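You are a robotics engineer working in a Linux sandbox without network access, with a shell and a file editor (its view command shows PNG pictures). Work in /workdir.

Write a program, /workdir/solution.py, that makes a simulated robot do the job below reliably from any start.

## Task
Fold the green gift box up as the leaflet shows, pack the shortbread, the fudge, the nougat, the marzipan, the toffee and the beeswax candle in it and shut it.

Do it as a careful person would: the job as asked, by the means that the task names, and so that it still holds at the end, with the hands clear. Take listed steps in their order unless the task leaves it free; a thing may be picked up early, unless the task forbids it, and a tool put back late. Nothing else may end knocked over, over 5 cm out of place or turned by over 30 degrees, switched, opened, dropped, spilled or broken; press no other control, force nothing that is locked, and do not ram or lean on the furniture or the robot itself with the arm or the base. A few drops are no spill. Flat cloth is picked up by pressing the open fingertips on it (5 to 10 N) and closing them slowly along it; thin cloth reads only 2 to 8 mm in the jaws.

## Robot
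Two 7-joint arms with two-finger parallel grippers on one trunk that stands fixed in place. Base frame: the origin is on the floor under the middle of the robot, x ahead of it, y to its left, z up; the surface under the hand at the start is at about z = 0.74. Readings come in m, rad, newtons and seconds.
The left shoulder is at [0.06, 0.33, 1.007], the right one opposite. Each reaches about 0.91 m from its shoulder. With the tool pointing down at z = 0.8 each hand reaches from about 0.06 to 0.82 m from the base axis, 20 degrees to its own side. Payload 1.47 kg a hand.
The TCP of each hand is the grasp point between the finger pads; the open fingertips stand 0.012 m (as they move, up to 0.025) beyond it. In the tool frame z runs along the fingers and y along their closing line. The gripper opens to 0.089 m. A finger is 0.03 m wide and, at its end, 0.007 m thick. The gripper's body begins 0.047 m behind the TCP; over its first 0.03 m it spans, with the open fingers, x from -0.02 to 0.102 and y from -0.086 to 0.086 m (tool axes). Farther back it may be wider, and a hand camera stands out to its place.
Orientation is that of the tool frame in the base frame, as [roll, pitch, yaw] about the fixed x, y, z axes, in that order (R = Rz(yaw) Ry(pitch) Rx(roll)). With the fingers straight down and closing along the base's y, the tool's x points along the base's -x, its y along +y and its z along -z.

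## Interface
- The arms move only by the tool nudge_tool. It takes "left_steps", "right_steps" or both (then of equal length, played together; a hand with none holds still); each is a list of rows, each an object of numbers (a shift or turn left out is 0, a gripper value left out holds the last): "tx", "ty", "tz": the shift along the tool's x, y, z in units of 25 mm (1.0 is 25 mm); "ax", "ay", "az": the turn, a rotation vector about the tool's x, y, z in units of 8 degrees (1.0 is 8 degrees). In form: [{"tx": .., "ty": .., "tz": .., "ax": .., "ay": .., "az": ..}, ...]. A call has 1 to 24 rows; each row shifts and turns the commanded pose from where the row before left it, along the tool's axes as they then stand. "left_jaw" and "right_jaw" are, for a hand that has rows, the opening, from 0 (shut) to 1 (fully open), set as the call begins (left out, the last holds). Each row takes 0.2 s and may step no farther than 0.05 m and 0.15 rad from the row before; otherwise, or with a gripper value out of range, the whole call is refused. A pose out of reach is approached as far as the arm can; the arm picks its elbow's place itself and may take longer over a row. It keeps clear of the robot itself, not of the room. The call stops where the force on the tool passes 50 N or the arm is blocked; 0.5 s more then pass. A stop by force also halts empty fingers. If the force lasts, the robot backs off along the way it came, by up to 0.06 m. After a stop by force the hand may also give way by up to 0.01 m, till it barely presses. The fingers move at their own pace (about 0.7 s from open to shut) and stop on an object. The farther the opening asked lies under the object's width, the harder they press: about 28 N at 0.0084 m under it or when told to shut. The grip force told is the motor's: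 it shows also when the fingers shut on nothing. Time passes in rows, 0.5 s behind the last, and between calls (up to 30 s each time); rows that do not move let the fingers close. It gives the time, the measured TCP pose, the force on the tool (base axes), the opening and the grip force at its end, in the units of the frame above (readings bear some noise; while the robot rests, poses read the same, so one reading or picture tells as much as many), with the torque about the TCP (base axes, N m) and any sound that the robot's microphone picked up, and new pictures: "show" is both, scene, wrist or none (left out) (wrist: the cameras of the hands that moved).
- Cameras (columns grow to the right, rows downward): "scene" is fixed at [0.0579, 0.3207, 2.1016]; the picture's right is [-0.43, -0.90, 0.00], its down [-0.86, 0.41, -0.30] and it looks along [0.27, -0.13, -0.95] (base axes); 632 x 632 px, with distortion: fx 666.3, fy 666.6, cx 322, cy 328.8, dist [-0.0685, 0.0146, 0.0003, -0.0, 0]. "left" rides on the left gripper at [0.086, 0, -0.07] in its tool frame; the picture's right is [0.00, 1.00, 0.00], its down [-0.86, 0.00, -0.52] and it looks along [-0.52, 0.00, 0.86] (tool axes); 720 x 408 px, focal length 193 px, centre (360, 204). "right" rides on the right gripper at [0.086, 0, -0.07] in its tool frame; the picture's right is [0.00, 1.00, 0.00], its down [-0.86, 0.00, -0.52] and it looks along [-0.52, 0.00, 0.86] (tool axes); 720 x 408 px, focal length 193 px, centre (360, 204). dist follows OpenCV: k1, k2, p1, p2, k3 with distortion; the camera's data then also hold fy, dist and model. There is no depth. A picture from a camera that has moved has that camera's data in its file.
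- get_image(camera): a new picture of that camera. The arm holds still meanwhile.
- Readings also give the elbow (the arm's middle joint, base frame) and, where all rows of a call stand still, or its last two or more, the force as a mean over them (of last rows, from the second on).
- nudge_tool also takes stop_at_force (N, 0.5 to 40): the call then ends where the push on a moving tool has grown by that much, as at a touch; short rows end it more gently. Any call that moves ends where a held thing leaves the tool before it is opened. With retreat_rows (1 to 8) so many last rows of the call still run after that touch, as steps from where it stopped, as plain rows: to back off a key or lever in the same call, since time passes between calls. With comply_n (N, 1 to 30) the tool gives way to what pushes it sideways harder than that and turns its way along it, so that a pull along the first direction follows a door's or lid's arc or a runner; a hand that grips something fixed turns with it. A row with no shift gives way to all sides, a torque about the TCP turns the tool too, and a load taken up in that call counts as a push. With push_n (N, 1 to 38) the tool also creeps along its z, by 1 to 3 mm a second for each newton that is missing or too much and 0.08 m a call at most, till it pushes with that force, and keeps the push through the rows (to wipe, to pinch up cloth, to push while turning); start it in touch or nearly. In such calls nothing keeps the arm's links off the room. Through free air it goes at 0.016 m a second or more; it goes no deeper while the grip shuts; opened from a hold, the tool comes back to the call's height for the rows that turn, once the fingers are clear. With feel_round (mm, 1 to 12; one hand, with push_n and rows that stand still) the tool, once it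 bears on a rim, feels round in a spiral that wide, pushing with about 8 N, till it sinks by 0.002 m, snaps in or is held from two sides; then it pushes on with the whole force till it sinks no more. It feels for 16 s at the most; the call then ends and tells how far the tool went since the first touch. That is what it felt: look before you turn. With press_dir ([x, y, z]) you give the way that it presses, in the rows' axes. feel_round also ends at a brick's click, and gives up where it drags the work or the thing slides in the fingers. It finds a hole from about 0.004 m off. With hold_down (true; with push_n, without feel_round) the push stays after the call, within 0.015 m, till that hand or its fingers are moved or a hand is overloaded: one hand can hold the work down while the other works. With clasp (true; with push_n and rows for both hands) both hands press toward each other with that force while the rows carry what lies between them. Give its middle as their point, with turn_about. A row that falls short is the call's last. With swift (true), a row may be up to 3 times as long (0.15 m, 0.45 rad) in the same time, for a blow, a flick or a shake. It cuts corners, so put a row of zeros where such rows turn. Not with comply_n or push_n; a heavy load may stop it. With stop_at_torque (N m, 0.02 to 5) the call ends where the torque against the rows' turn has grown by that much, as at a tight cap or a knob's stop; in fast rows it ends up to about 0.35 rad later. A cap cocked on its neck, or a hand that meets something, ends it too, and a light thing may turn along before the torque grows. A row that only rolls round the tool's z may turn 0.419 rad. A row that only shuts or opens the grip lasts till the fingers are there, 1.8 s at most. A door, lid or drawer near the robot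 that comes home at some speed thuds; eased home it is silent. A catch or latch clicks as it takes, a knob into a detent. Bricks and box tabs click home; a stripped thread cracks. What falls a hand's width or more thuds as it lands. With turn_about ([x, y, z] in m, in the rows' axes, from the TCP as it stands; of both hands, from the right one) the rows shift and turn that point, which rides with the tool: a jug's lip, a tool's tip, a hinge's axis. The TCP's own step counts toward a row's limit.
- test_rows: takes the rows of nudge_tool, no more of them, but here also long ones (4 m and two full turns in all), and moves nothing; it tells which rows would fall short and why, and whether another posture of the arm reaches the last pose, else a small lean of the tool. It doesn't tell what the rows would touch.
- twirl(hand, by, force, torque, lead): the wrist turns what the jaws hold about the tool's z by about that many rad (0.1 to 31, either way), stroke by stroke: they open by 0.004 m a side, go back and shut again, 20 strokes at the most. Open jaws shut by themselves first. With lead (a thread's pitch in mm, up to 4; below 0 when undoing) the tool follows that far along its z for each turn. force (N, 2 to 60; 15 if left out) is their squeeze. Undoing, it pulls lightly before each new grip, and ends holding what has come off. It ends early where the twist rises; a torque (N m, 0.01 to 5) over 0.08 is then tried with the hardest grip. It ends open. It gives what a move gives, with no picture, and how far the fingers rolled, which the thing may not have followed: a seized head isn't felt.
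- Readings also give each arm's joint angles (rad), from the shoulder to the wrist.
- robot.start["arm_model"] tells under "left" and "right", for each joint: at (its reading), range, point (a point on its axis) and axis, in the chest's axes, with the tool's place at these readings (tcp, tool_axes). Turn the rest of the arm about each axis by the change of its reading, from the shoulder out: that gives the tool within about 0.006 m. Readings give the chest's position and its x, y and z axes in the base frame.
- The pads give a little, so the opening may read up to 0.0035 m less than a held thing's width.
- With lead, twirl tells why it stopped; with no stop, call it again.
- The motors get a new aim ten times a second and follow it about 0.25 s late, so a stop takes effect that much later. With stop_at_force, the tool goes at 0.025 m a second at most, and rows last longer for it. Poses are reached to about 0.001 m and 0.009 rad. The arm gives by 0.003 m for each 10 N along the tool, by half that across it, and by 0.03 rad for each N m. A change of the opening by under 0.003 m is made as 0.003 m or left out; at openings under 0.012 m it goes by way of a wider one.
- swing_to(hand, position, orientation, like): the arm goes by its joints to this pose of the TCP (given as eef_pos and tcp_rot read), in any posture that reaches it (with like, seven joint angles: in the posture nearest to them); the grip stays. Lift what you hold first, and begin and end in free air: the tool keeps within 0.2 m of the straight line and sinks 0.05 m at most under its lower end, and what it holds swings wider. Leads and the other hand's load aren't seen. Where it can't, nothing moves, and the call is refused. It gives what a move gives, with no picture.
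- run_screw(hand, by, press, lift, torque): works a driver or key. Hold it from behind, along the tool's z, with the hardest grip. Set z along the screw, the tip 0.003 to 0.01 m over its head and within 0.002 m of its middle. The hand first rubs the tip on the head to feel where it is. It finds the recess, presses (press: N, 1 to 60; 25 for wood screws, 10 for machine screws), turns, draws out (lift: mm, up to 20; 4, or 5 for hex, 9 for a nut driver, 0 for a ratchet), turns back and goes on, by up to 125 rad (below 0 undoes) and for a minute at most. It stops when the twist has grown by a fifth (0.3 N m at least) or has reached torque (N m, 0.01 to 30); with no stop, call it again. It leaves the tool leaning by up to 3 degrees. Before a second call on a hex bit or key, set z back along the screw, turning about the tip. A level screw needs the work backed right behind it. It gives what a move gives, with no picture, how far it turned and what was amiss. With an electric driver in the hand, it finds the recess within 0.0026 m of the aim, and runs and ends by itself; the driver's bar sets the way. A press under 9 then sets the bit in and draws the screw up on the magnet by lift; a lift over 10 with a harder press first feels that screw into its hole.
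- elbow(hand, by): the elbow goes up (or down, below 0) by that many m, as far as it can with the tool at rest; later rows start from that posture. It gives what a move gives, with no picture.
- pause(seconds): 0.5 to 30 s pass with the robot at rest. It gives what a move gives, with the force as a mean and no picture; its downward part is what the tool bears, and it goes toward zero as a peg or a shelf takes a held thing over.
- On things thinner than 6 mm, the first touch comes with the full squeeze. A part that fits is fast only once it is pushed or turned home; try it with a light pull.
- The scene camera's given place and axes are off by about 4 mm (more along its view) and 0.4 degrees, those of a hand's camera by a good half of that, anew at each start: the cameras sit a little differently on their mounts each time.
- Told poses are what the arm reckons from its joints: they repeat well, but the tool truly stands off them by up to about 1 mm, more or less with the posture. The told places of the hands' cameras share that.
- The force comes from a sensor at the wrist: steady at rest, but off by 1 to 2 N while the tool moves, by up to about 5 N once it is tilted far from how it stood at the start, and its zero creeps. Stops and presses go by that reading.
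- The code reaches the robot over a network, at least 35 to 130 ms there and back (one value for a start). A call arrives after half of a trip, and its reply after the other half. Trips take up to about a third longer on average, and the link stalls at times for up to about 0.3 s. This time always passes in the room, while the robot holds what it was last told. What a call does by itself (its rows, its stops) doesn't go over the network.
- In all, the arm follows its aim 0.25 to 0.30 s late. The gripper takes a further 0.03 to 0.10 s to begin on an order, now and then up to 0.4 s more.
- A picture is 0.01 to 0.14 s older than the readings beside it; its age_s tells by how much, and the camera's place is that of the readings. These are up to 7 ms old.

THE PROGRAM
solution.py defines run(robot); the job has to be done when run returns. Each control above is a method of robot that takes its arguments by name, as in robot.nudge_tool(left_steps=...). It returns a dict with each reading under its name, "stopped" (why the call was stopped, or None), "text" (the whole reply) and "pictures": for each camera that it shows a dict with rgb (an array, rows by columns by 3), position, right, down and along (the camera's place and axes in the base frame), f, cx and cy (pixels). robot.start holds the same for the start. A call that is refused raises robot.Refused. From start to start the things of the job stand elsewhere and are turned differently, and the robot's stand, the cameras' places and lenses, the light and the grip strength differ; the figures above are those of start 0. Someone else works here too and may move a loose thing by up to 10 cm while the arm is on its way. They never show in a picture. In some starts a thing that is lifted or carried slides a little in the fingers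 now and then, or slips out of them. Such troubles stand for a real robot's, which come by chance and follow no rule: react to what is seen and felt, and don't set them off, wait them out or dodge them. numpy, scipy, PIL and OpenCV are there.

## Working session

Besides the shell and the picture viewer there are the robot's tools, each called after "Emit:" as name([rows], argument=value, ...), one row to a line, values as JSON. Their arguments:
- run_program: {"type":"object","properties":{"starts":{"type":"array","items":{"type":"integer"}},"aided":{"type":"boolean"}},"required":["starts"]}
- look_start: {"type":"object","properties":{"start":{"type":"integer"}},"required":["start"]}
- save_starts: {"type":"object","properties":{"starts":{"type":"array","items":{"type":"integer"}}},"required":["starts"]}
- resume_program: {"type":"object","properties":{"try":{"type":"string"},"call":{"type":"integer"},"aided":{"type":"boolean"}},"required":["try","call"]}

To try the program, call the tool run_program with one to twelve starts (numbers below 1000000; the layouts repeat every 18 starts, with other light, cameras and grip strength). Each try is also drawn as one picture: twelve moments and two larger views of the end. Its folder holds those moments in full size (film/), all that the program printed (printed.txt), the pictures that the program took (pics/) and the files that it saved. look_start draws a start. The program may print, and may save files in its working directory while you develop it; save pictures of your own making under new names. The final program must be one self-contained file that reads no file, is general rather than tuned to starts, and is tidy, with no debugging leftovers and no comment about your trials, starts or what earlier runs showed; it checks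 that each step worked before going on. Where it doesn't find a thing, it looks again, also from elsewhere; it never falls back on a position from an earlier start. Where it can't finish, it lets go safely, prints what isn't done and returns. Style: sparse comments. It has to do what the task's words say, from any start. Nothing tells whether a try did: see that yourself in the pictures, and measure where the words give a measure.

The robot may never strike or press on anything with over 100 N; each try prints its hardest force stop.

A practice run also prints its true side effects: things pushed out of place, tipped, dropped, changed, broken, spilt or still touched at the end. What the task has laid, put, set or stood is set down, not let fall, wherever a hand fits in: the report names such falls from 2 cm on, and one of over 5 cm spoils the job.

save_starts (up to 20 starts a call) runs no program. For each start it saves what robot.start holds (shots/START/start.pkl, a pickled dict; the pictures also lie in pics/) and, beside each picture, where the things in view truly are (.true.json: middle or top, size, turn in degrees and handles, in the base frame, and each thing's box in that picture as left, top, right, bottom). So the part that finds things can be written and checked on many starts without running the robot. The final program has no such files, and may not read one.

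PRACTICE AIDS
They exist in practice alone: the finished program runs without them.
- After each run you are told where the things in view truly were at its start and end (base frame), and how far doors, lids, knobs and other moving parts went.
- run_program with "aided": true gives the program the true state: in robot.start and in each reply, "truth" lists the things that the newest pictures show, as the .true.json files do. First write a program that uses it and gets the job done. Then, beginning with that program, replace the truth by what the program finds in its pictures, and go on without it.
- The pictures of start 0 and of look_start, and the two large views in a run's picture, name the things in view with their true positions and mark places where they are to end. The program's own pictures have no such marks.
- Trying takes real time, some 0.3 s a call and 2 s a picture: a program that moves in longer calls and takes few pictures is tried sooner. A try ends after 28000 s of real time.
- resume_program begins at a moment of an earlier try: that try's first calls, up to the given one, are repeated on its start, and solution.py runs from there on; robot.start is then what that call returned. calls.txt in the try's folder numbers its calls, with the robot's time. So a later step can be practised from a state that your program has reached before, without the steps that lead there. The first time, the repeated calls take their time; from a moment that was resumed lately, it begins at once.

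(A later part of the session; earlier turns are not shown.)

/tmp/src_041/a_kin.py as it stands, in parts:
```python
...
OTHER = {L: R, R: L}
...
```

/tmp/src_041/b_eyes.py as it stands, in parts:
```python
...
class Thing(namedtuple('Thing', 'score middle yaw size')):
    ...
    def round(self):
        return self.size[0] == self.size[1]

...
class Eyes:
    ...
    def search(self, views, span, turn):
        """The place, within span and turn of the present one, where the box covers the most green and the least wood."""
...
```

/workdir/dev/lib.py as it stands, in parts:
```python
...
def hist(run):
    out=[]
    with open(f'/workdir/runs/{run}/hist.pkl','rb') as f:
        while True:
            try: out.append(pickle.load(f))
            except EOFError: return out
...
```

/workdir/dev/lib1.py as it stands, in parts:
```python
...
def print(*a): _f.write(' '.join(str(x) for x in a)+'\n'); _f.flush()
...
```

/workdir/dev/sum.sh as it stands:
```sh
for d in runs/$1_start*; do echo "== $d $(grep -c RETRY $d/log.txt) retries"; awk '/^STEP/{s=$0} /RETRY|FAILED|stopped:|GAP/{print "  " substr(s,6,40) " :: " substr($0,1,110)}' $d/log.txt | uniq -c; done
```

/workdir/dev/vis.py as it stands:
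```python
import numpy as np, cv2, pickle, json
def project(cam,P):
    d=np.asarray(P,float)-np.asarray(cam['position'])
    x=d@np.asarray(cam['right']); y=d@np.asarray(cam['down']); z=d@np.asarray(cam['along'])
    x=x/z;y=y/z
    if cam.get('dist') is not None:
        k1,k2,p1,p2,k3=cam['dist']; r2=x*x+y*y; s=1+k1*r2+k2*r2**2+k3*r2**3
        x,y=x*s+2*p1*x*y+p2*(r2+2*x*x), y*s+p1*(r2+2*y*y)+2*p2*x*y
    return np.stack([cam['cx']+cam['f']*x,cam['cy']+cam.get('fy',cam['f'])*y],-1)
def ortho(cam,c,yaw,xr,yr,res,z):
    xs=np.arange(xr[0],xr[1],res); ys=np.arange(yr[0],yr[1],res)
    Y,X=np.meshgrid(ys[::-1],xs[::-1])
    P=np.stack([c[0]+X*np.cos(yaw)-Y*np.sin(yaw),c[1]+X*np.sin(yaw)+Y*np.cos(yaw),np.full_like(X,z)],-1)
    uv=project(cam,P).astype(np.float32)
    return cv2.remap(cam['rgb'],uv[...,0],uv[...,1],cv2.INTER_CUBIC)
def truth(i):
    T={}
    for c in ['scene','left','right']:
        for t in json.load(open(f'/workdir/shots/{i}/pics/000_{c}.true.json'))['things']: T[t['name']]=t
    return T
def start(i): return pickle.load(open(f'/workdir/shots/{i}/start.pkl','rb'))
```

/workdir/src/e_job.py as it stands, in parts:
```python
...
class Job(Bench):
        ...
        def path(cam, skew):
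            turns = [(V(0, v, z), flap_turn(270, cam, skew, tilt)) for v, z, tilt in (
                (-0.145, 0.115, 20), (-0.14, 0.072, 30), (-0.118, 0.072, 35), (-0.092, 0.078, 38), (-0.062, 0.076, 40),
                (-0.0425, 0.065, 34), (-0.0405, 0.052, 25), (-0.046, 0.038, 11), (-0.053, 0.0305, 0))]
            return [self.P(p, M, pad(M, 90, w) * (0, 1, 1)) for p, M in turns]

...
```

```bash
cd /workdir; sh dev/sum.sh 041 | grep -v "row [78] (right hand): the force on the tool changed\|shutting.*held thing\|wing.*held thing" | sed 's/; the comm.*//; s/stopped: stopped in//; s/(the readings.*//' | cut -c1-140; sed -n '/STEP locking/,$p' runs/041_start20/log.txt | cut -c1-230
```

```text
== runs/041_start20 1 retries
      1   locking the front wall () ::     row 7 (left hand): the force on the tool passed its limit at 50 N 
      1   locking the front wall () :: RETRY stopped in row 7 (left hand): the force 
      1   locking the front wall () :: FAILED the box is not recognised
== runs/041_start21 0 retries
== runs/041_start24 0 retries
      1   packing the marzipan ('marzipan',) ::     row 6 (right hand): the force on the tool changed by as much as was asked
== runs/041_start26 1 retries
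      1   folding the far side ('far side',) :: RETRY the arms would meet
== runs/041_start28 2 retries
      1   locking the front wall () ::     row 5 (right hand): the held thing left the tool
      1   packing the fudge ('fudge',) :: RETRY None
      1   packing the beeswax candle ('beeswax can :: RETRY out of reach
== runs/041_start33 1 retries
      1   folding the far side ('far side',) ::     row 4 (right hand): the force on the tool passed its limit at 50 N 
      1   folding the far side ('far side',) :: RETRY stopped in row 4 (right hand): the force
== runs/041_start34 0 retries
== runs/041_start35 1 retries
      1   locking the front wall () ::     row 2 (right hand): the held thing left the tool
      1   packing the marzipan ('marzipan',) :: RETRY None
== runs/041_start36 0 retries
      1   locking the front wall () ::     row 1 (right hand): the held thing left the tool
      1   locking the front wall () ::     row 4 (right hand): the held thing left the tool
== runs/041_start4 6 retries
      1   locking the front wall () ::     row 3 (right hand): the held thing left the tool
      1   creasing the back wall () ::     row 5 (left hand): the force on the tool passed its limit at 50 N 
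      1   creasing the back wall () :: RETRY stopped in row 5 (left hand): the force 
      2   setting the tray down ('base',) :: RETRY None
      1   locking the front wall again () :: RETRY None
      1   locking the front wall again () ::     row 3 (right hand): the held thing left the tool
      1   locking the front wall again () :: RETRY None
      1   packing the fudge ('fudge',) :: RETRY None
== runs/041_start41 2 retries
      1   folding the near side ('near side',) ::     row 8 (left hand): the force on the tool passed its limit at 50 N 
      1   folding the near side ('near side',) :: RETRY stopped in row 8 (left hand): the force 
      1   locking the front wall () :: RETRY None
      1   locking the front wall () ::     row 2 (right hand): the held thing left the tool
== runs/041_start47 3 retries
      1   locking the front wall () ::     row 4 (right hand): the held thing left the tool
      1   locking the front wall () ::    GAP 0.007
      1   folding the near wing ('near wing',) :: RETRY None
      1   folding the near wing ('near wing',) :: RETRY None
      1   packing the beeswax candle ('beeswax can :: RETRY None
STEP locking the front wall ()
arrange right score 1.00 cost 0.00 0.00 moves 1 hold (0, 0.05, 0.003) 90.0 [-25.   0.   0.]
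#141 see () t=223.0 agree=[246.  14.] d=[ 0.7 -0.2  0.2] err [ 1.6 -0.2 -0.5] fw=47 wt=4 iw=31 ns=78 nfe=82? nbe=83(-4) fs=78 ffe=82? fbe=86
#141 hold t=223.0 l p=[-0.8 50.1  2.3] F=[-1.8  1.6 20. ]  fbe=86 fs=78 fw=47 iw=31 nbe=83 ns=78 wt=4
#146 roll t=231.2 r p=[  0.7 -41.3  46.9] F=[-2.9  5.8 18.2]  fbe=86 ffe=90 fw=90 iw=96 nbe=83 nfe=90 wt=9
#149 roll t=237.3 r p=[  0.6 -45.3  37.6] F=[1.2 8.2 5.8]  fbe=86 ffe=89 fw=89 iw=108 nbe=83 nfe=89 wt=13
#150 w 0.03 0.0325 8.6 t=238.6 r p=[  0.6 -63.4  34.9] F=[-1.5  2.8 11.6]  
#151 w 0.021 0.0276 18.6 t=240.2 r p=[  0.8 -65.7  33.7] F=[-2.8  0.8 15.8]  
#152 w 0.013 0.0237 20.4 t=242.2 r p=[  1.1 -67.4  30.6] F=[-3.4  0.5 15.1]  
#154 w 0 0.0187 19.3 t=243.9 r p=[  0.9 -69.8  27.6] F=[-1.6  0.6 11.1]  fbe=86 ffe=90 fw=90 iw=126 nbe=83 nfe=90 wt=29
#155 w 0.02 0.0229 6.0 t=245.7 r p=[  0.4 -67.7  24. ] F=[-0.5  1.5  2.3]  
   stopped: stopped in row 7 (left hand): the force on the tool passed its limit at 50 N (the readings are from after the stop); the commanded pose is now the mea
RETRY stopped in row 7 (left hand): the force 
#160 see ('front wall', 'inner wall') t=253.7 agree=[ 17. 265.] d=[ 8.5  4.7 -1.8] err [11.3 87.  -0.3] base=32(-32) fw=67(+15) wt=12(-4) iw=109(-66) ns=90(-6) nfe=88(-6) nbe=79? fs=79(+15)? ffe=88(-7) fbe=86(-3)
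straighten left [ 0.26 -0.54 -0.39  2.83  0.34  0.82  1.43]
arrange left score 1.00 cost 0.00 0 moves 1 79.0
arrange right score 1.00 cost 0.00 0 moves 1 -101.0
#165 see ('front wall', 'inner wall') t=265.9 agree=[203. 163.] d=[ -8.7 -60.2  -2.7] err [ 0.9 -3.4 -0.2] fw=51(+22) wt=13(-8) iw=72(-10) lid=6(-6) ns=79(+12)? nfe=86(-4) nbe=79? fs=79(+10)? ffe=86(-4) fbe=85?
straighten right [ 1.28  0.13 -0.37  1.86  0.05  1.16  2.46]
arrange left score 1.00 cost 0.00 0 moves 1 119.0
arrange right score 1.00 cost 0.00 0 moves 1 -61.0
#170 see ('front wall', 'inner wall') t=275.3 agree=[207. 104.] d=[ -8.1 -57.6  -1.8] err [ 1.5 -0.8  0.7] fw=51 wt=13(-10) iw=72(+11) lid=6(-6) ns=79(+11)? nfe=86(-4) nbe=79? fs=88 ffe=86(-4) fbe=85?
arrange left score 1.00 cost 0.00 0 moves 1 39.0
arrange right score 1.00 cost 0.04 0 moves 1 -111.0
#174 see ('front wall', 'inner wall') t=285.1 agree=[186. 101.] d=[ -9.4 -55.2  -2.4] err [0.1 1.5 0.1] fw=51 wt=13(-10) iw=72(+14) lid=6(-6) ns=79(+12)? nfe=86(-4) nbe=79? fs=79(+9)? ffe=86(-4) fbe=85?
arrange left score 1.00 cost 0.00 0 moves 1 159.0
arrange right score 1.00 cost 0.00 0 moves 1 -21.0
FAILED the box is not recognised
```

```bash
cd /workdir; python - <<'E'
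import sys,re; sys.path.insert(0,'dev')
from lib import *
for d in sorted(glob.glob('runs/04[01]*')+glob.glob('runs/03[89]*')):
    run=os.path.basename(d); C=[r for r in hist(run) if r[0]=='call']
    for a,b in zip(C,C[1:]):
        s=b[4]['stopped'] or ''
        if 'passed its limit' in s:
            h='left' if 'left hand' in s else 'right'; A,B=a[4],b[4]; o=OTHER[h]
            print(run,b[1],s[11:30],re.search(r'at (\d+) N',s)[1],list(b[3])[:1],'dt',round(B['clock']-A['clock'],1),'F0',A[h+'_ft_force'],'F1',B[h+'_ft_force'],'dp',((np.array(B[h+'_eef_pos'])-A[h+'_eef_pos'])*1000).round(1),'dq',np.abs(np.array(B[h+'_joint angles'])-A[h+'_joint angles']).max().round(3),'w',A[h+'_gripper_width'],B[h+'_gripper_width'],A[h+'_finger_force'],B[h+'_finger_force'],'Fo',B[o+'_ft_force'])
print(s) if 0 else None
E
grep -h "passed its limit" runs/041_start20/calls.txt runs/041_start20/printed.txt | head -3; grep -B3 -A3 "passed its limit" runs/041_start4/log.txt | cut -c1-250
```

```text
038_start3 371 row 7 (right hand): 50 ['right_jaw'] dt 2.0 F0 [-0.5, -0.2, 0.5] F1 [-0.5, -0.3, 0.5] dp [  75.1 -103.6    1.6] dq 0.281 w 0.0883 0.0883 0.0 0.1 Fo [0.0, -0.2, -0.1]
038_start7 34 row 5 (left hand):  50 ['push_n'] dt 2.3 F0 [2.2, -0.8, 30.5] F1 [0.0, -0.1, 1.0] dp [0.3 0.4 0.8] dq 0.005 w 0.0 0.0 21.5 18.5 Fo [0.3, -0.1, 0.0]
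038_start7 213 row 15 (right hand) 58 ['right_jaw'] dt 5.6 F0 [-0.2, -0.7, -1.1] F1 [2.9, -2.4, -2.0] dp [ 39.8 -26.3  16.9] dq 1.613 w 0.0416 0.0416 3.4 4.9 Fo [1.0, 0.0, -0.8]
038_start8 28 row 10 (left hand): 50 [] dt 2.4 F0 [5.0, 0.0, 32.0] F1 [2.4, 1.9, 3.5] dp [1.6 1.2 0.9] dq 0.004 w 0.0 0.0 15.9 15.7 Fo [-2.7, -0.3, 3.2]
038_start8 116 row 5 (left hand):  50 ['push_n'] dt 1.5 F0 [0.9, 1.2, 31.5] F1 [-0.3, 1.1, 2.5] dp [-0.5  1.   0.6] dq 0.014 w 0.0 0.0 15.8 16.1 Fo [0.6, 0.4, 0.3]
039_start14 85 row 11 (right hand) 50 [] dt 2.6 F0 [-3.4, -1.5, 33.8] F1 [-1.4, 0.1, 1.8] dp [ 5.1 -2.9  0.6] dq 0.009 w 0.0 0.0 21.9 22.2 Fo [0.9, -0.4, 0.0]
040_start21 236 row 5 (left hand):  68 ['push_n'] dt 1.7 F0 [1.5, -0.2, 32.8] F1 [-1.7, 2.4, 5.1] dp [0.  0.6 1.2] dq 0.005 w 0.0 0.0 21.4 21.6 Fo [0.2, -1.5, 1.2]
040_start26 160 row 2 (left hand):  50 ['right_jaw'] dt 1.0 F0 [-1.0, 2.8, 32.6] F1 [-0.3, 0.8, 2.0] dp [-0.8  0.2  0.5] dq 0.006 w 0.0 0.0 22.1 21.7 Fo [0.7, 0.7, 1.1]
040_start26 481 row 17 (right hand) 63 [] dt 4.4 F0 [0.3, -2.5, -0.5] F1 [-0.1, -0.5, 1.9] dp [-2.  19.1 -1.4] dq 0.048 w 0.0 0.0 21.6 22.2 Fo [0.4, 0.9, 0.0]
040_start4 132 row 4 (left hand):  50 ['push_n'] dt 1.4 F0 [0.0, 0.2, 32.6] F1 [-1.5, 1.0, 4.4] dp [0.3 0.5 0.7] dq 0.014 w 0.0 0.0 21.9 22.1 Fo [-0.6, 0.3, 0.1]
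040_start5 30 row 9 (left hand):  50 [] dt 2.2 F0 [1.7, 0.3, 31.3] F1 [-0.7, 0.6, 2.9] dp [0.9 1.6 0.7] dq 0.002 w 0.0 0.0 20.8 20.7 Fo [-1.7, -0.6, 2.6]
040_start5 180 row 5 (left hand):  50 ['right_jaw'] dt 1.4 F0 [-0.7, 2.5, 30.0] F1 [-1.7, 0.7, 2.9] dp [-1.5 -0.9  0.7] dq 0.007 w 0.0 0.0 20.9 21.2 Fo [0.3, -1.6, -0.2]
041_start20 156 row 7 (left hand):  50 ['right_jaw'] dt 1.9 F0 [-0.6, -1.3, 19.2] F1 [-1.1, 0.1, 3.1] dp [-3.  -0.2  0.7] dq 0.037 w 0.0 0.0 19.8 20.2 Fo [0.4, -1.2, 1.2]
041_start33 59 row 4 (right hand): 50 ['push_n'] dt 1.2 F0 [-2.3, -1.7, 33.5] F1 [-0.6, -0.5, 1.6] dp [-0.9 -0.1  0.8] dq 0.005 w 0.0 0.0 22.3 22.0 Fo [-0.2, 0.2, -0.3]
041_start4 237 row 5 (left hand):  50 ['push_n'] dt 2.1 F0 [2.0, -0.3, 23.3] F1 [-0.9, 1.2, 3.0] dp [-0.3  0.5  0.6] dq 0.007 w 0.0 0.0 22.1 21.4 Fo [-0.3, 0.1, 0.0]
041_start41 30 row 8 (left hand):  50 [] dt 2.0 F0 [2.0, 0.6, 29.4] F1 [-1.4, 0.4, 2.8] dp [0.9 1.1 0.5] dq 0.003 w 0.0 0.0 22.2 21.5 Fo [-1.3, -0.2, 4.4]
#231 hold t=389.7 l p=[ -0.4 111.4   0.8] F=[ 1.9 -1.4 23.4]  
#233 see () t=389.7 agree=[157.   9.] d=[-0.1  0.3  0.1] err [ 0.2  0.2 -0.4] base=0 fw=89(-5) wt=87 iw=92(+5) ns=91? nfe=90 nbe=80 fs=90? ffe=90? fbe=83(-3)
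#236 tip 15 t=394.1 r p=[  0.8 -63.8  72.9] F=[-0.1 -3.9  0.5]  
   stopped: stopped in row 5 (left hand): the force on the tool passed its limit at 50 N (the readings are from after the stop); the commanded pose is now the mea
RETRY stopped in row 5 (left hand): the force 
#241 see ('base', 'back wall', 'front wall') t=401.5 agree=[218.  25.] d=[-0.5 -0.8  0.1] err [-0.2 -0.5 -0.3] base=0 fw=90(-3) wt=71(+16) iw=108(-11) bw=6 ns=91? nfe=90 nbe=80 fs=90? ffe=90? fbe=83
arrange right score 0.62 cost 0.00 0.16 moves 2 hold (0, 0.112, 0.003) 120.0 [-33.   0.   0.]
```

```bash
cd /workdir; for d in runs/041*; do echo -n "${d:9}: "; sed -n '/STEP locking the front wall (/,/STEP seating/p' $d/log.txt | python -c "
import sys,re
o='';k=0
for l in sys.stdin:
    if ' roll ' in l: o+=' z'+re.search(r'p=\[.*?(\S+) *\]',l)[1]+'/'+re.search(r'iw=(\d+)',l)[1]; k=0
    m=re.search(r' w 0 (\S+).*wt=(\d+)',l)
    if m: o+=f' w{float(m[1])*1000:.0f}:{m[2]}' if k<2 else f' {m[2]}'; k+=1
    if 'click' in l: o+='*'*l.count('click')
    if 'RETRY' in l: o+=' |'
print(o)"; done; grep -h " tip [146]" runs/041*/log.txt | sed 's/.* tip \([0-9]*\).*F=\[\(.*\)\].*/\1 \2/' | awk '{a[$1]=a[$1]" "sprintf("%.1f",sqrt($3*$3+$4*$4))} END{for(k in a) print k,a[k]}'; echo; grep -B7 -A1 "RETRY the arms would" runs/041_start26/log.txt | cut -c1-170; echo; grep -B6 -A1 "RETRY out of" runs/041_start28/log.txt | cut -c1-200; echo; sed -n '/STEP folding the near wing/,/STEP folding the tuck/p' runs/041_start47/log.txt | cut -c1-215 | sed 's/fw=.*nbe=[0-9]*//'
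```

```text
start20:  z46.9/96 z37.6/108 w19:29 |
start21:  z44./98 z39.1/105 z35.7/112 w14:45 w10:56 72** 84 86
start24:  z45.8/97 z37.5/106 w14:42 w9:58 72** 84 85
start26:  z34.8/114 w16:36 w10:57 72 80** 81 81
start28:  z46.3/96 z40.8/102 z37.4/108 w16:36 w10:56 72** 84 86
start33:  z46.6/98 z41.3/104 z37.6/110 w18:33 w10:57 72** 82 83
start34:  z46.8/97 z35.6/114 w18:31 w10:57 71 78 79 80** 80 80
start35:  z42.9/100 z37.9/107 w19:30 w10:57 72** 84 86
start36:  z41.2/103 z36.9/111 w17:31 w10:54 72** 86 87
start4:  z44./101 z36.4/112 w15:40 w11:58 72** 84 85
start41:  z47./96 z40.8/103 z36.9/109 w22:21 | z35.6/114 w16:32 w16:40 71** 86 89
start47:  z47.6/96 z39./107 z34.5/116 w22:19 w15:55 72** 83 85
15  4.3 5.2 4.4 3.0 6.0 4.1 4.9 4.9 3.9 5.9 5.0 4.8
40  2.0 2.6 1.4 2.6 2.2 2.4 4.0 3.3 3.1 2.0 2.5
65  2.1 3.2 2.9 2.3 2.1 1.7 2.6 3.7 2.6 2.6 2.7

STEP folding the far side ('far side',)
berth [0.431 0.052 3.87 ] [0.02 0.06 0.  ]
arrange right score 0.80 cost 0.00 0 moves 1 90.0
#39 see () t=66.5 agree=[218.  44.] d=[-0.3  0.1 -0. ] err [-1.1 -1.  -0.2] ns=88 nfe=-37 nbe=-37
#41 pinch t=69.5 r p=[-96.4  -0.2  27.8] F=[-0.3 -0.1  0.3]  
#46 see () t=74.3 agree=[191.  55.] d=[-0.7 -1.7  0.1] err [-2.8 -1.7 -0.1] ns=88 nfe=-37 nbe=-37(+5)
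arrange left score 0.99 cost 0.00 0.21 moves 2 hold (0, -0.05, 0.003) -150.0 [33. -0.  0.]
RETRY the arms would meet
#50 see ('far side', 'far front ear', 'far back ear') t=89.9 agree=[185.  29.] d=[ 1.5  2.1 -0.3] err [-1.4  0.3 -0.3] ns=88 nfe=-37 nbe=-37 fs=0 fbe=0(-9)

#430 see () t=676.8 agree=[101.  15.] d=[-0.3  0.2  0.1] err [-0.7  1.  -0.3] base=1 fw=89 wt=87 iw=92(+6) bw=36 tuck=56? ns=89 nfe=90 nbe=84 nwg=96? fs=90? ffe=90 fbe=85? fwg=100?
#432 set 0.0424 18.4 t=680.3 r p=[-50.1 -31.5   8.7] F=[ 0.3 -0.   0.3]  
#435 spot1 toffee 0.71 local [-50.9 -29.9   3. ] 0 err [-1.  2.] 7 tilt 0 z [0.743, 0.762]
STEP packing the beeswax candle ('beeswax candle',)
arrange right score 1.00 cost 0.00 0 moves 1 -170.0
   | right hand out of reach, approached as far as the arm can: row 13 (row 13: the arm would meet the robot's body; short by 0.01 m and 0.14 rad)
RETRY out of reach
#441 see ('back wall', 'front wall') t=696.3 agree=[129.  19.] d=[ 0.7 -0.8 -0. ] err [-0.   0.2 -0.3] base=1 fw=87(+3)? wt=86? iw=98? bw=38? tuck=53 ns=91? nfe=90? nbe=85? nwg=97? fs=90? ffe=90? fbe=

STEP folding the near wing ('near wing',)
arrange right score 1.00 cost 0.00 0.16 moves 2 hold (0.04, 0.24, 0.003) 90.0 [-20.  14.   0.]
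#277 see () t=424.6 agree=[218.  27.] d=[1.9 0.  0.2] err [-1.3 -1.2 -0.7] base=38  fs=92? ffe=90? fbe=86 fwg=94
#279 hold t=427.6 l p=[ 41.5 240.5   1.3] F=[ 0.3 -0.4 26.9]  
#280 hold t=428.4 l p=[ 41.5 240.5   1.2] F=[ 0.3  0.1 31.9]  
#282 see () t=428.4 agree=[183.  21.] d=[-0.4 -0.3 -0. ] err [-1.7 -1.5 -0.7] base=38  fs=89? ffe=90? fbe=86 fwg=94
#284 in t=431.2 r p=[-130.6  204.2   -0.6] F=[-2.5 -2.   0.4]  
#285 in t=432.9 r p=[-128.9  204.4   -2. ] F=[-13.8  -6.6   1.5]  
   stopped: stopped in row 3 (right hand): the held thing left the tool; the commanded pose is now the measured one
#287 a42 t=435.6 r p=[-110.9  203.5   22.4] F=[ 0.5 -0.1  0.1]  
#290 in t=439.9 r p=[-128.5  205.6    1.9] F=[-0.7  0.7  1.5]  
#291 in t=441.1 r p=[-112.   205.1    2.2] F=[-1.4  0.5  2.5]  
#294 in t=445.6 r p=[-129.1  206.     2.9] F=[-1.   0.2  0.5]  
#295 in t=446.8 r p=[-110.6  206.1    3.7] F=[-1.2 -0.8  1.5]  
#298 over t=453.1 r p=[-80.  205.5  18.5] F=[ 0.4 -0.3 -0.2]  
#300 squash t=455.9 r p=[-52.7 205.1  10.1] F=[ 0.   0.1 -0.6]  bw=38 fbe=86 fwg=94 nbe=84 ns=89 nwg=-1
#304 see ('near wing',) t=461.3 agree=[185.  16.] d=[1.6 0.6 0. ] err [-1.1 -1.8 -0.6] base=38  nwg=-1 fs=88? ffe=90? fbe=86 fwg=94
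RETRY None
arrange right score 1.00 cost 0.00 0.00 moves 1 hold (0.04, 0.24, 0.003) 90.0 [-20.  14.   0.]
#307 see () t=464.8 agree=[185.  19.] d=[-0.1  0.  -0. ] err [-1.2 -1.8 -0.7] base=38  nwg=-1 fs=88? ffe=90? fbe=86 fwg=94
#307 hold t=464.8 l p=[ 41.1 241.    1.6] F=[ 5.5  0.8 27.6]  bw=38 fbe=86 fwg=94 nbe=84 ns=89 nwg=-1
#309 in t=467.6 r p=[-130.7  205.4   -1. ] F=[-0.1  0.2 -0.7]  
#310 in t=469.3 r p=[-129.1  205.5   -1.9] F=[-13.9  -6.9   2.3]  
   stopped: stopped in row 3 (right hand): the held thing left the tool; the commanded pose is now the measured one
#312 a42 t=471.8 r p=[-112.1  204.    20.9] F=[ 0.3 -0.1 -0.6]  
#315 in t=476.1 r p=[-129.2  204.7    0.4] F=[-1.  -0.4  0. ]  
#316 in t=477.8 r p=[-127.3  204.9   -0.7] F=[-15.   -5.5   3.3]  
   stopped: stopped in row 4 (right hand): the held thing left the tool; the commanded pose is now the measured one
#318 a42 t=480.4 r p=[-110.6  203.2   21.4] F=[ 0.1  0.2 -0.2]  
#321 in t=484.9 r p=[-129.8  205.2    1.8] F=[-0.1 -0.3  0.4]  
#322 in t=486.6 r p=[-125.3  205.7    0. ] F=[-13.6  -5.8   2.3]  
   stopped: stopped in row 3 (right hand): the held thing left the tool; the commanded pose is now the measured one
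#324 a42 t=489.3 r p=[-108.   204.4   21.9] F=[ 0.4 -0.2 -0.1]  
#327 over t=495.4 r p=[-79.4 204.6  18.6] F=[-0.1 -0.3  0.2]  
#329 squash t=498.2 r p=[-52.8 204.3  10.9] F=[ 0.2 -0.5  0.2]  bw=37 fbe=86 fwg=94 nbe=84 ns=89
#333 see ('near wing',) t=503.6 agree=[184.  19.] d=[7.7 0.8 0.5] err [-1.3 -1.8 -0.2] base=37  nwg=-0 fs=88? ffe=90? fbe=86 fwg=94
RETRY None
arrange right score 1.00 cost 0.00 0.00 moves 1 hold (0.04, 0.24, 0.003) 90.0 [-20.  14.   0.]
#336 see () t=507.1 agree=[179.  25.] d=[ 0.2 -0.   0. ] err [-1.2 -1.8 -0.2] base=37  nwg=-0 fs=88? ffe=90? fbe=86 fwg=94
#336 hold t=507.1 l p=[ 36.8 242.3   1.5] F=[ 7.3  2.3 27. ]  bw=37 fbe=86 fwg=94 nbe=84 ns=89
#337 hold t=508.1 l p=[ 36.8 242.3   1.6] F=[ 7.9  1.5 30.3]  
#339 in t=510.6 r p=[-131.2  205.1   -0.8] F=[-1.5 -0.8 -0.2]  
#340 in t=511.8 r p=[-129.7  205.2   -2.4] F=[-13.3  -4.7   1.3]  
   stopped: stopped in row 3 (right hand): the held thing left the tool; the commanded pose is now the measured one
#342 a42 t=514.4 r p=[-121.4  205.1   20.9] F=[-9.2 -0.9  0.3]  
#343 a72 t=515.6 r p=[-101.5  205.5   35.8] F=[-8.5 -3.  12.3]  
#346 over t=522.2 r p=[-81.4 206.   19.7] F=[-4.2 -1.4  0.9]  
#348 squash t=525.0 r p=[-53.1 206.1  11. ] F=[-1.6  0.8  2.3]  bw=37 fbe=86 fwg=94 nbe=84 ns=89 nwg=167
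#352 see ('near wing',) t=530.4 agree=[220.  18.] d=[2.8 0.5 0.2] err [-0.4 -1.3 -0. ] base=37  nwg=94 fs=88? ffe=90? fbe=86 fwg=94
STEP folding the tuck ('tuck',)
```

```bash
cd /workdir; sed -n '/STEP folding the tuck/,/STEP packing the short/p' runs/041_start4/log.txt | grep "see (.\w\|ridge\|RETRY\|STEP\|roll\| w 0 \|click\|berth" | sed 's/ ns=.*//; s/ t=[0-9.]*//; s/fbe=.. //; s/ffe=.. //; s/nbe=.. //; s/nfe=.. //' | cut -c1-190
```

```text
STEP folding the tuck ('tuck',)
#330 see ('tuck',) agree=[125.  16.] d=[ 0.7 -1.1  0.2] err [ 0.2 -1.4  0.1] base=38 fw=87? wt=85? iw=96? tuck=53
STEP setting the tray down ('base',)
#339 ridge r p=[ -0.1 -70.9  50. ] F=[ 1.5  3.4 35.2]  fs=90 fw=55 iw=86 nfe=88
#342 see ('base', 'back wall') agree=[122.  51.] d=[  0.7 -21.6  -0.4] err [  2.7 -18.3  -0.6] fw=54(+23) wt=41(+44) iw=72(+24) bw=40(-4)? tuck=53?
RETRY None
#349 ridge r p=[  0.3 -71.2  49.8] F=[ 0.4  2.1 33.7]  fs=90 fw=55 iw=78 nfe=88
#352 see ('base', 'back wall') agree=[112.  59.] d=[ 0.1 -5.7 -0.3] err [  0.4 -13.    0.2] fw=54(+14) wt=45(+40) iw=72(+24) bw=36? tuck=48?
#356 see ('base', 'back wall') agree=[263.  18.] d=[-1.3  3.4 -0.4] err [-1.  -3.9  0.1] base=0 fw=54 wt=45(+26) iw=72(+24) bw=36? tuck=53
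RETRY None
#358 see ('base', 'back wall') agree=[277.  10.] d=[0.8 2.1 0.2] err [-0.2 -1.8  0.3] base=0 fw=54 wt=45 iw=72(-4) bw=36? tuck=53
STEP locking the front wall again ()
berth [0.395 0.1   3.308] [0.01  0.045 0.   ]
#381 roll r p=[  0.6 -52.3  34.5] F=[-0.5 -2.7  5.6]  bw=29 fw=90 iw=85 wt=57
#386 w 0 0.0307 16.5 r p=[  2.  -71.9  28.3] F=[-0.3 -3.5 12.7]  bw=27 fw=91 iw=100 wt=70
#390 see ('front wall', 'inner wall') agree=[134.  21.] d=[0.5 1.2 0.3] err [ 1.3 -0.4 -0.3] base=0 fw=52 wt=48 iw=70 bw=28 tuck=52?
RETRY None
#398 roll r p=[  0.1 -52.2  34.2] F=[ 0.4 -2.4  6.4]  bw=28 fw=90 iw=86 wt=58
#404 w 0 0.0317 18.3 r p=[  1.3 -72.6  24.7] F=[-1.9 -1.9  8.7]  bw=26 fw=90 iw=105 wt=74
#408 see ('front wall', 'inner wall') agree=[145.  25.] d=[-0.5  2.   0.2] err [ 0.3 -0.2 -0. ] base=0 fw=90 wt=74(-64) iw=105(-41) bw=27 tuck=52?
RETRY None
berth [0.406 0.152 3.99 ] [ 0.    -0.045  0.   ]
#433 roll r p=[ -0.4 -53.5  30.6] F=[ 0.   0.2 -0.3]  bw=28 fw=90 iw=106 wt=73
#438 w 0 0.0091 27.9 r p=[ -0.2 -73.6  20.8] F=[ 0.4 -0.4  2.2]  bw=28 fw=90 iw=107 wt=73
#442 w 0 0.0091 27.7 r p=[-50.1 -73.7  10.4] F=[ 0.1 -2.7  0.1]  bw=28 fw=90 iw=107 nfe=90
   | heard: click, click
#456 w 0 0.0091 28.2 r p=[-50.2 -73.   11.4] F=[-0.7 -1.5  4. ]  fs=89 fw=90 iw=93 nfe=90
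#462 see ('front wall', 'inner wall') agree=[149.   3.] d=[ 1.8  1.9 -0.2] err [ 1.2  0.5 -0.2] base=-1 fw=89 wt=86(-5) iw=93(+5) bw=30? tuck=52?
#470 ridge r p=[ -0.3 -71.8  50.6] F=[ 0.5  0.8 35.7]  fs=89 fw=90 iw=92 nfe=90
#473 see ('base', 'back wall') agree=[143.   6.] d=[-1.5 -0.8 -0.3] err [-0.2  0.2 -0.5] base=0 fw=89(-4) wt=88(-6) iw=91(+7) bw=30? tuck=50?
STEP packing the shortbread ('shortbread',)
```

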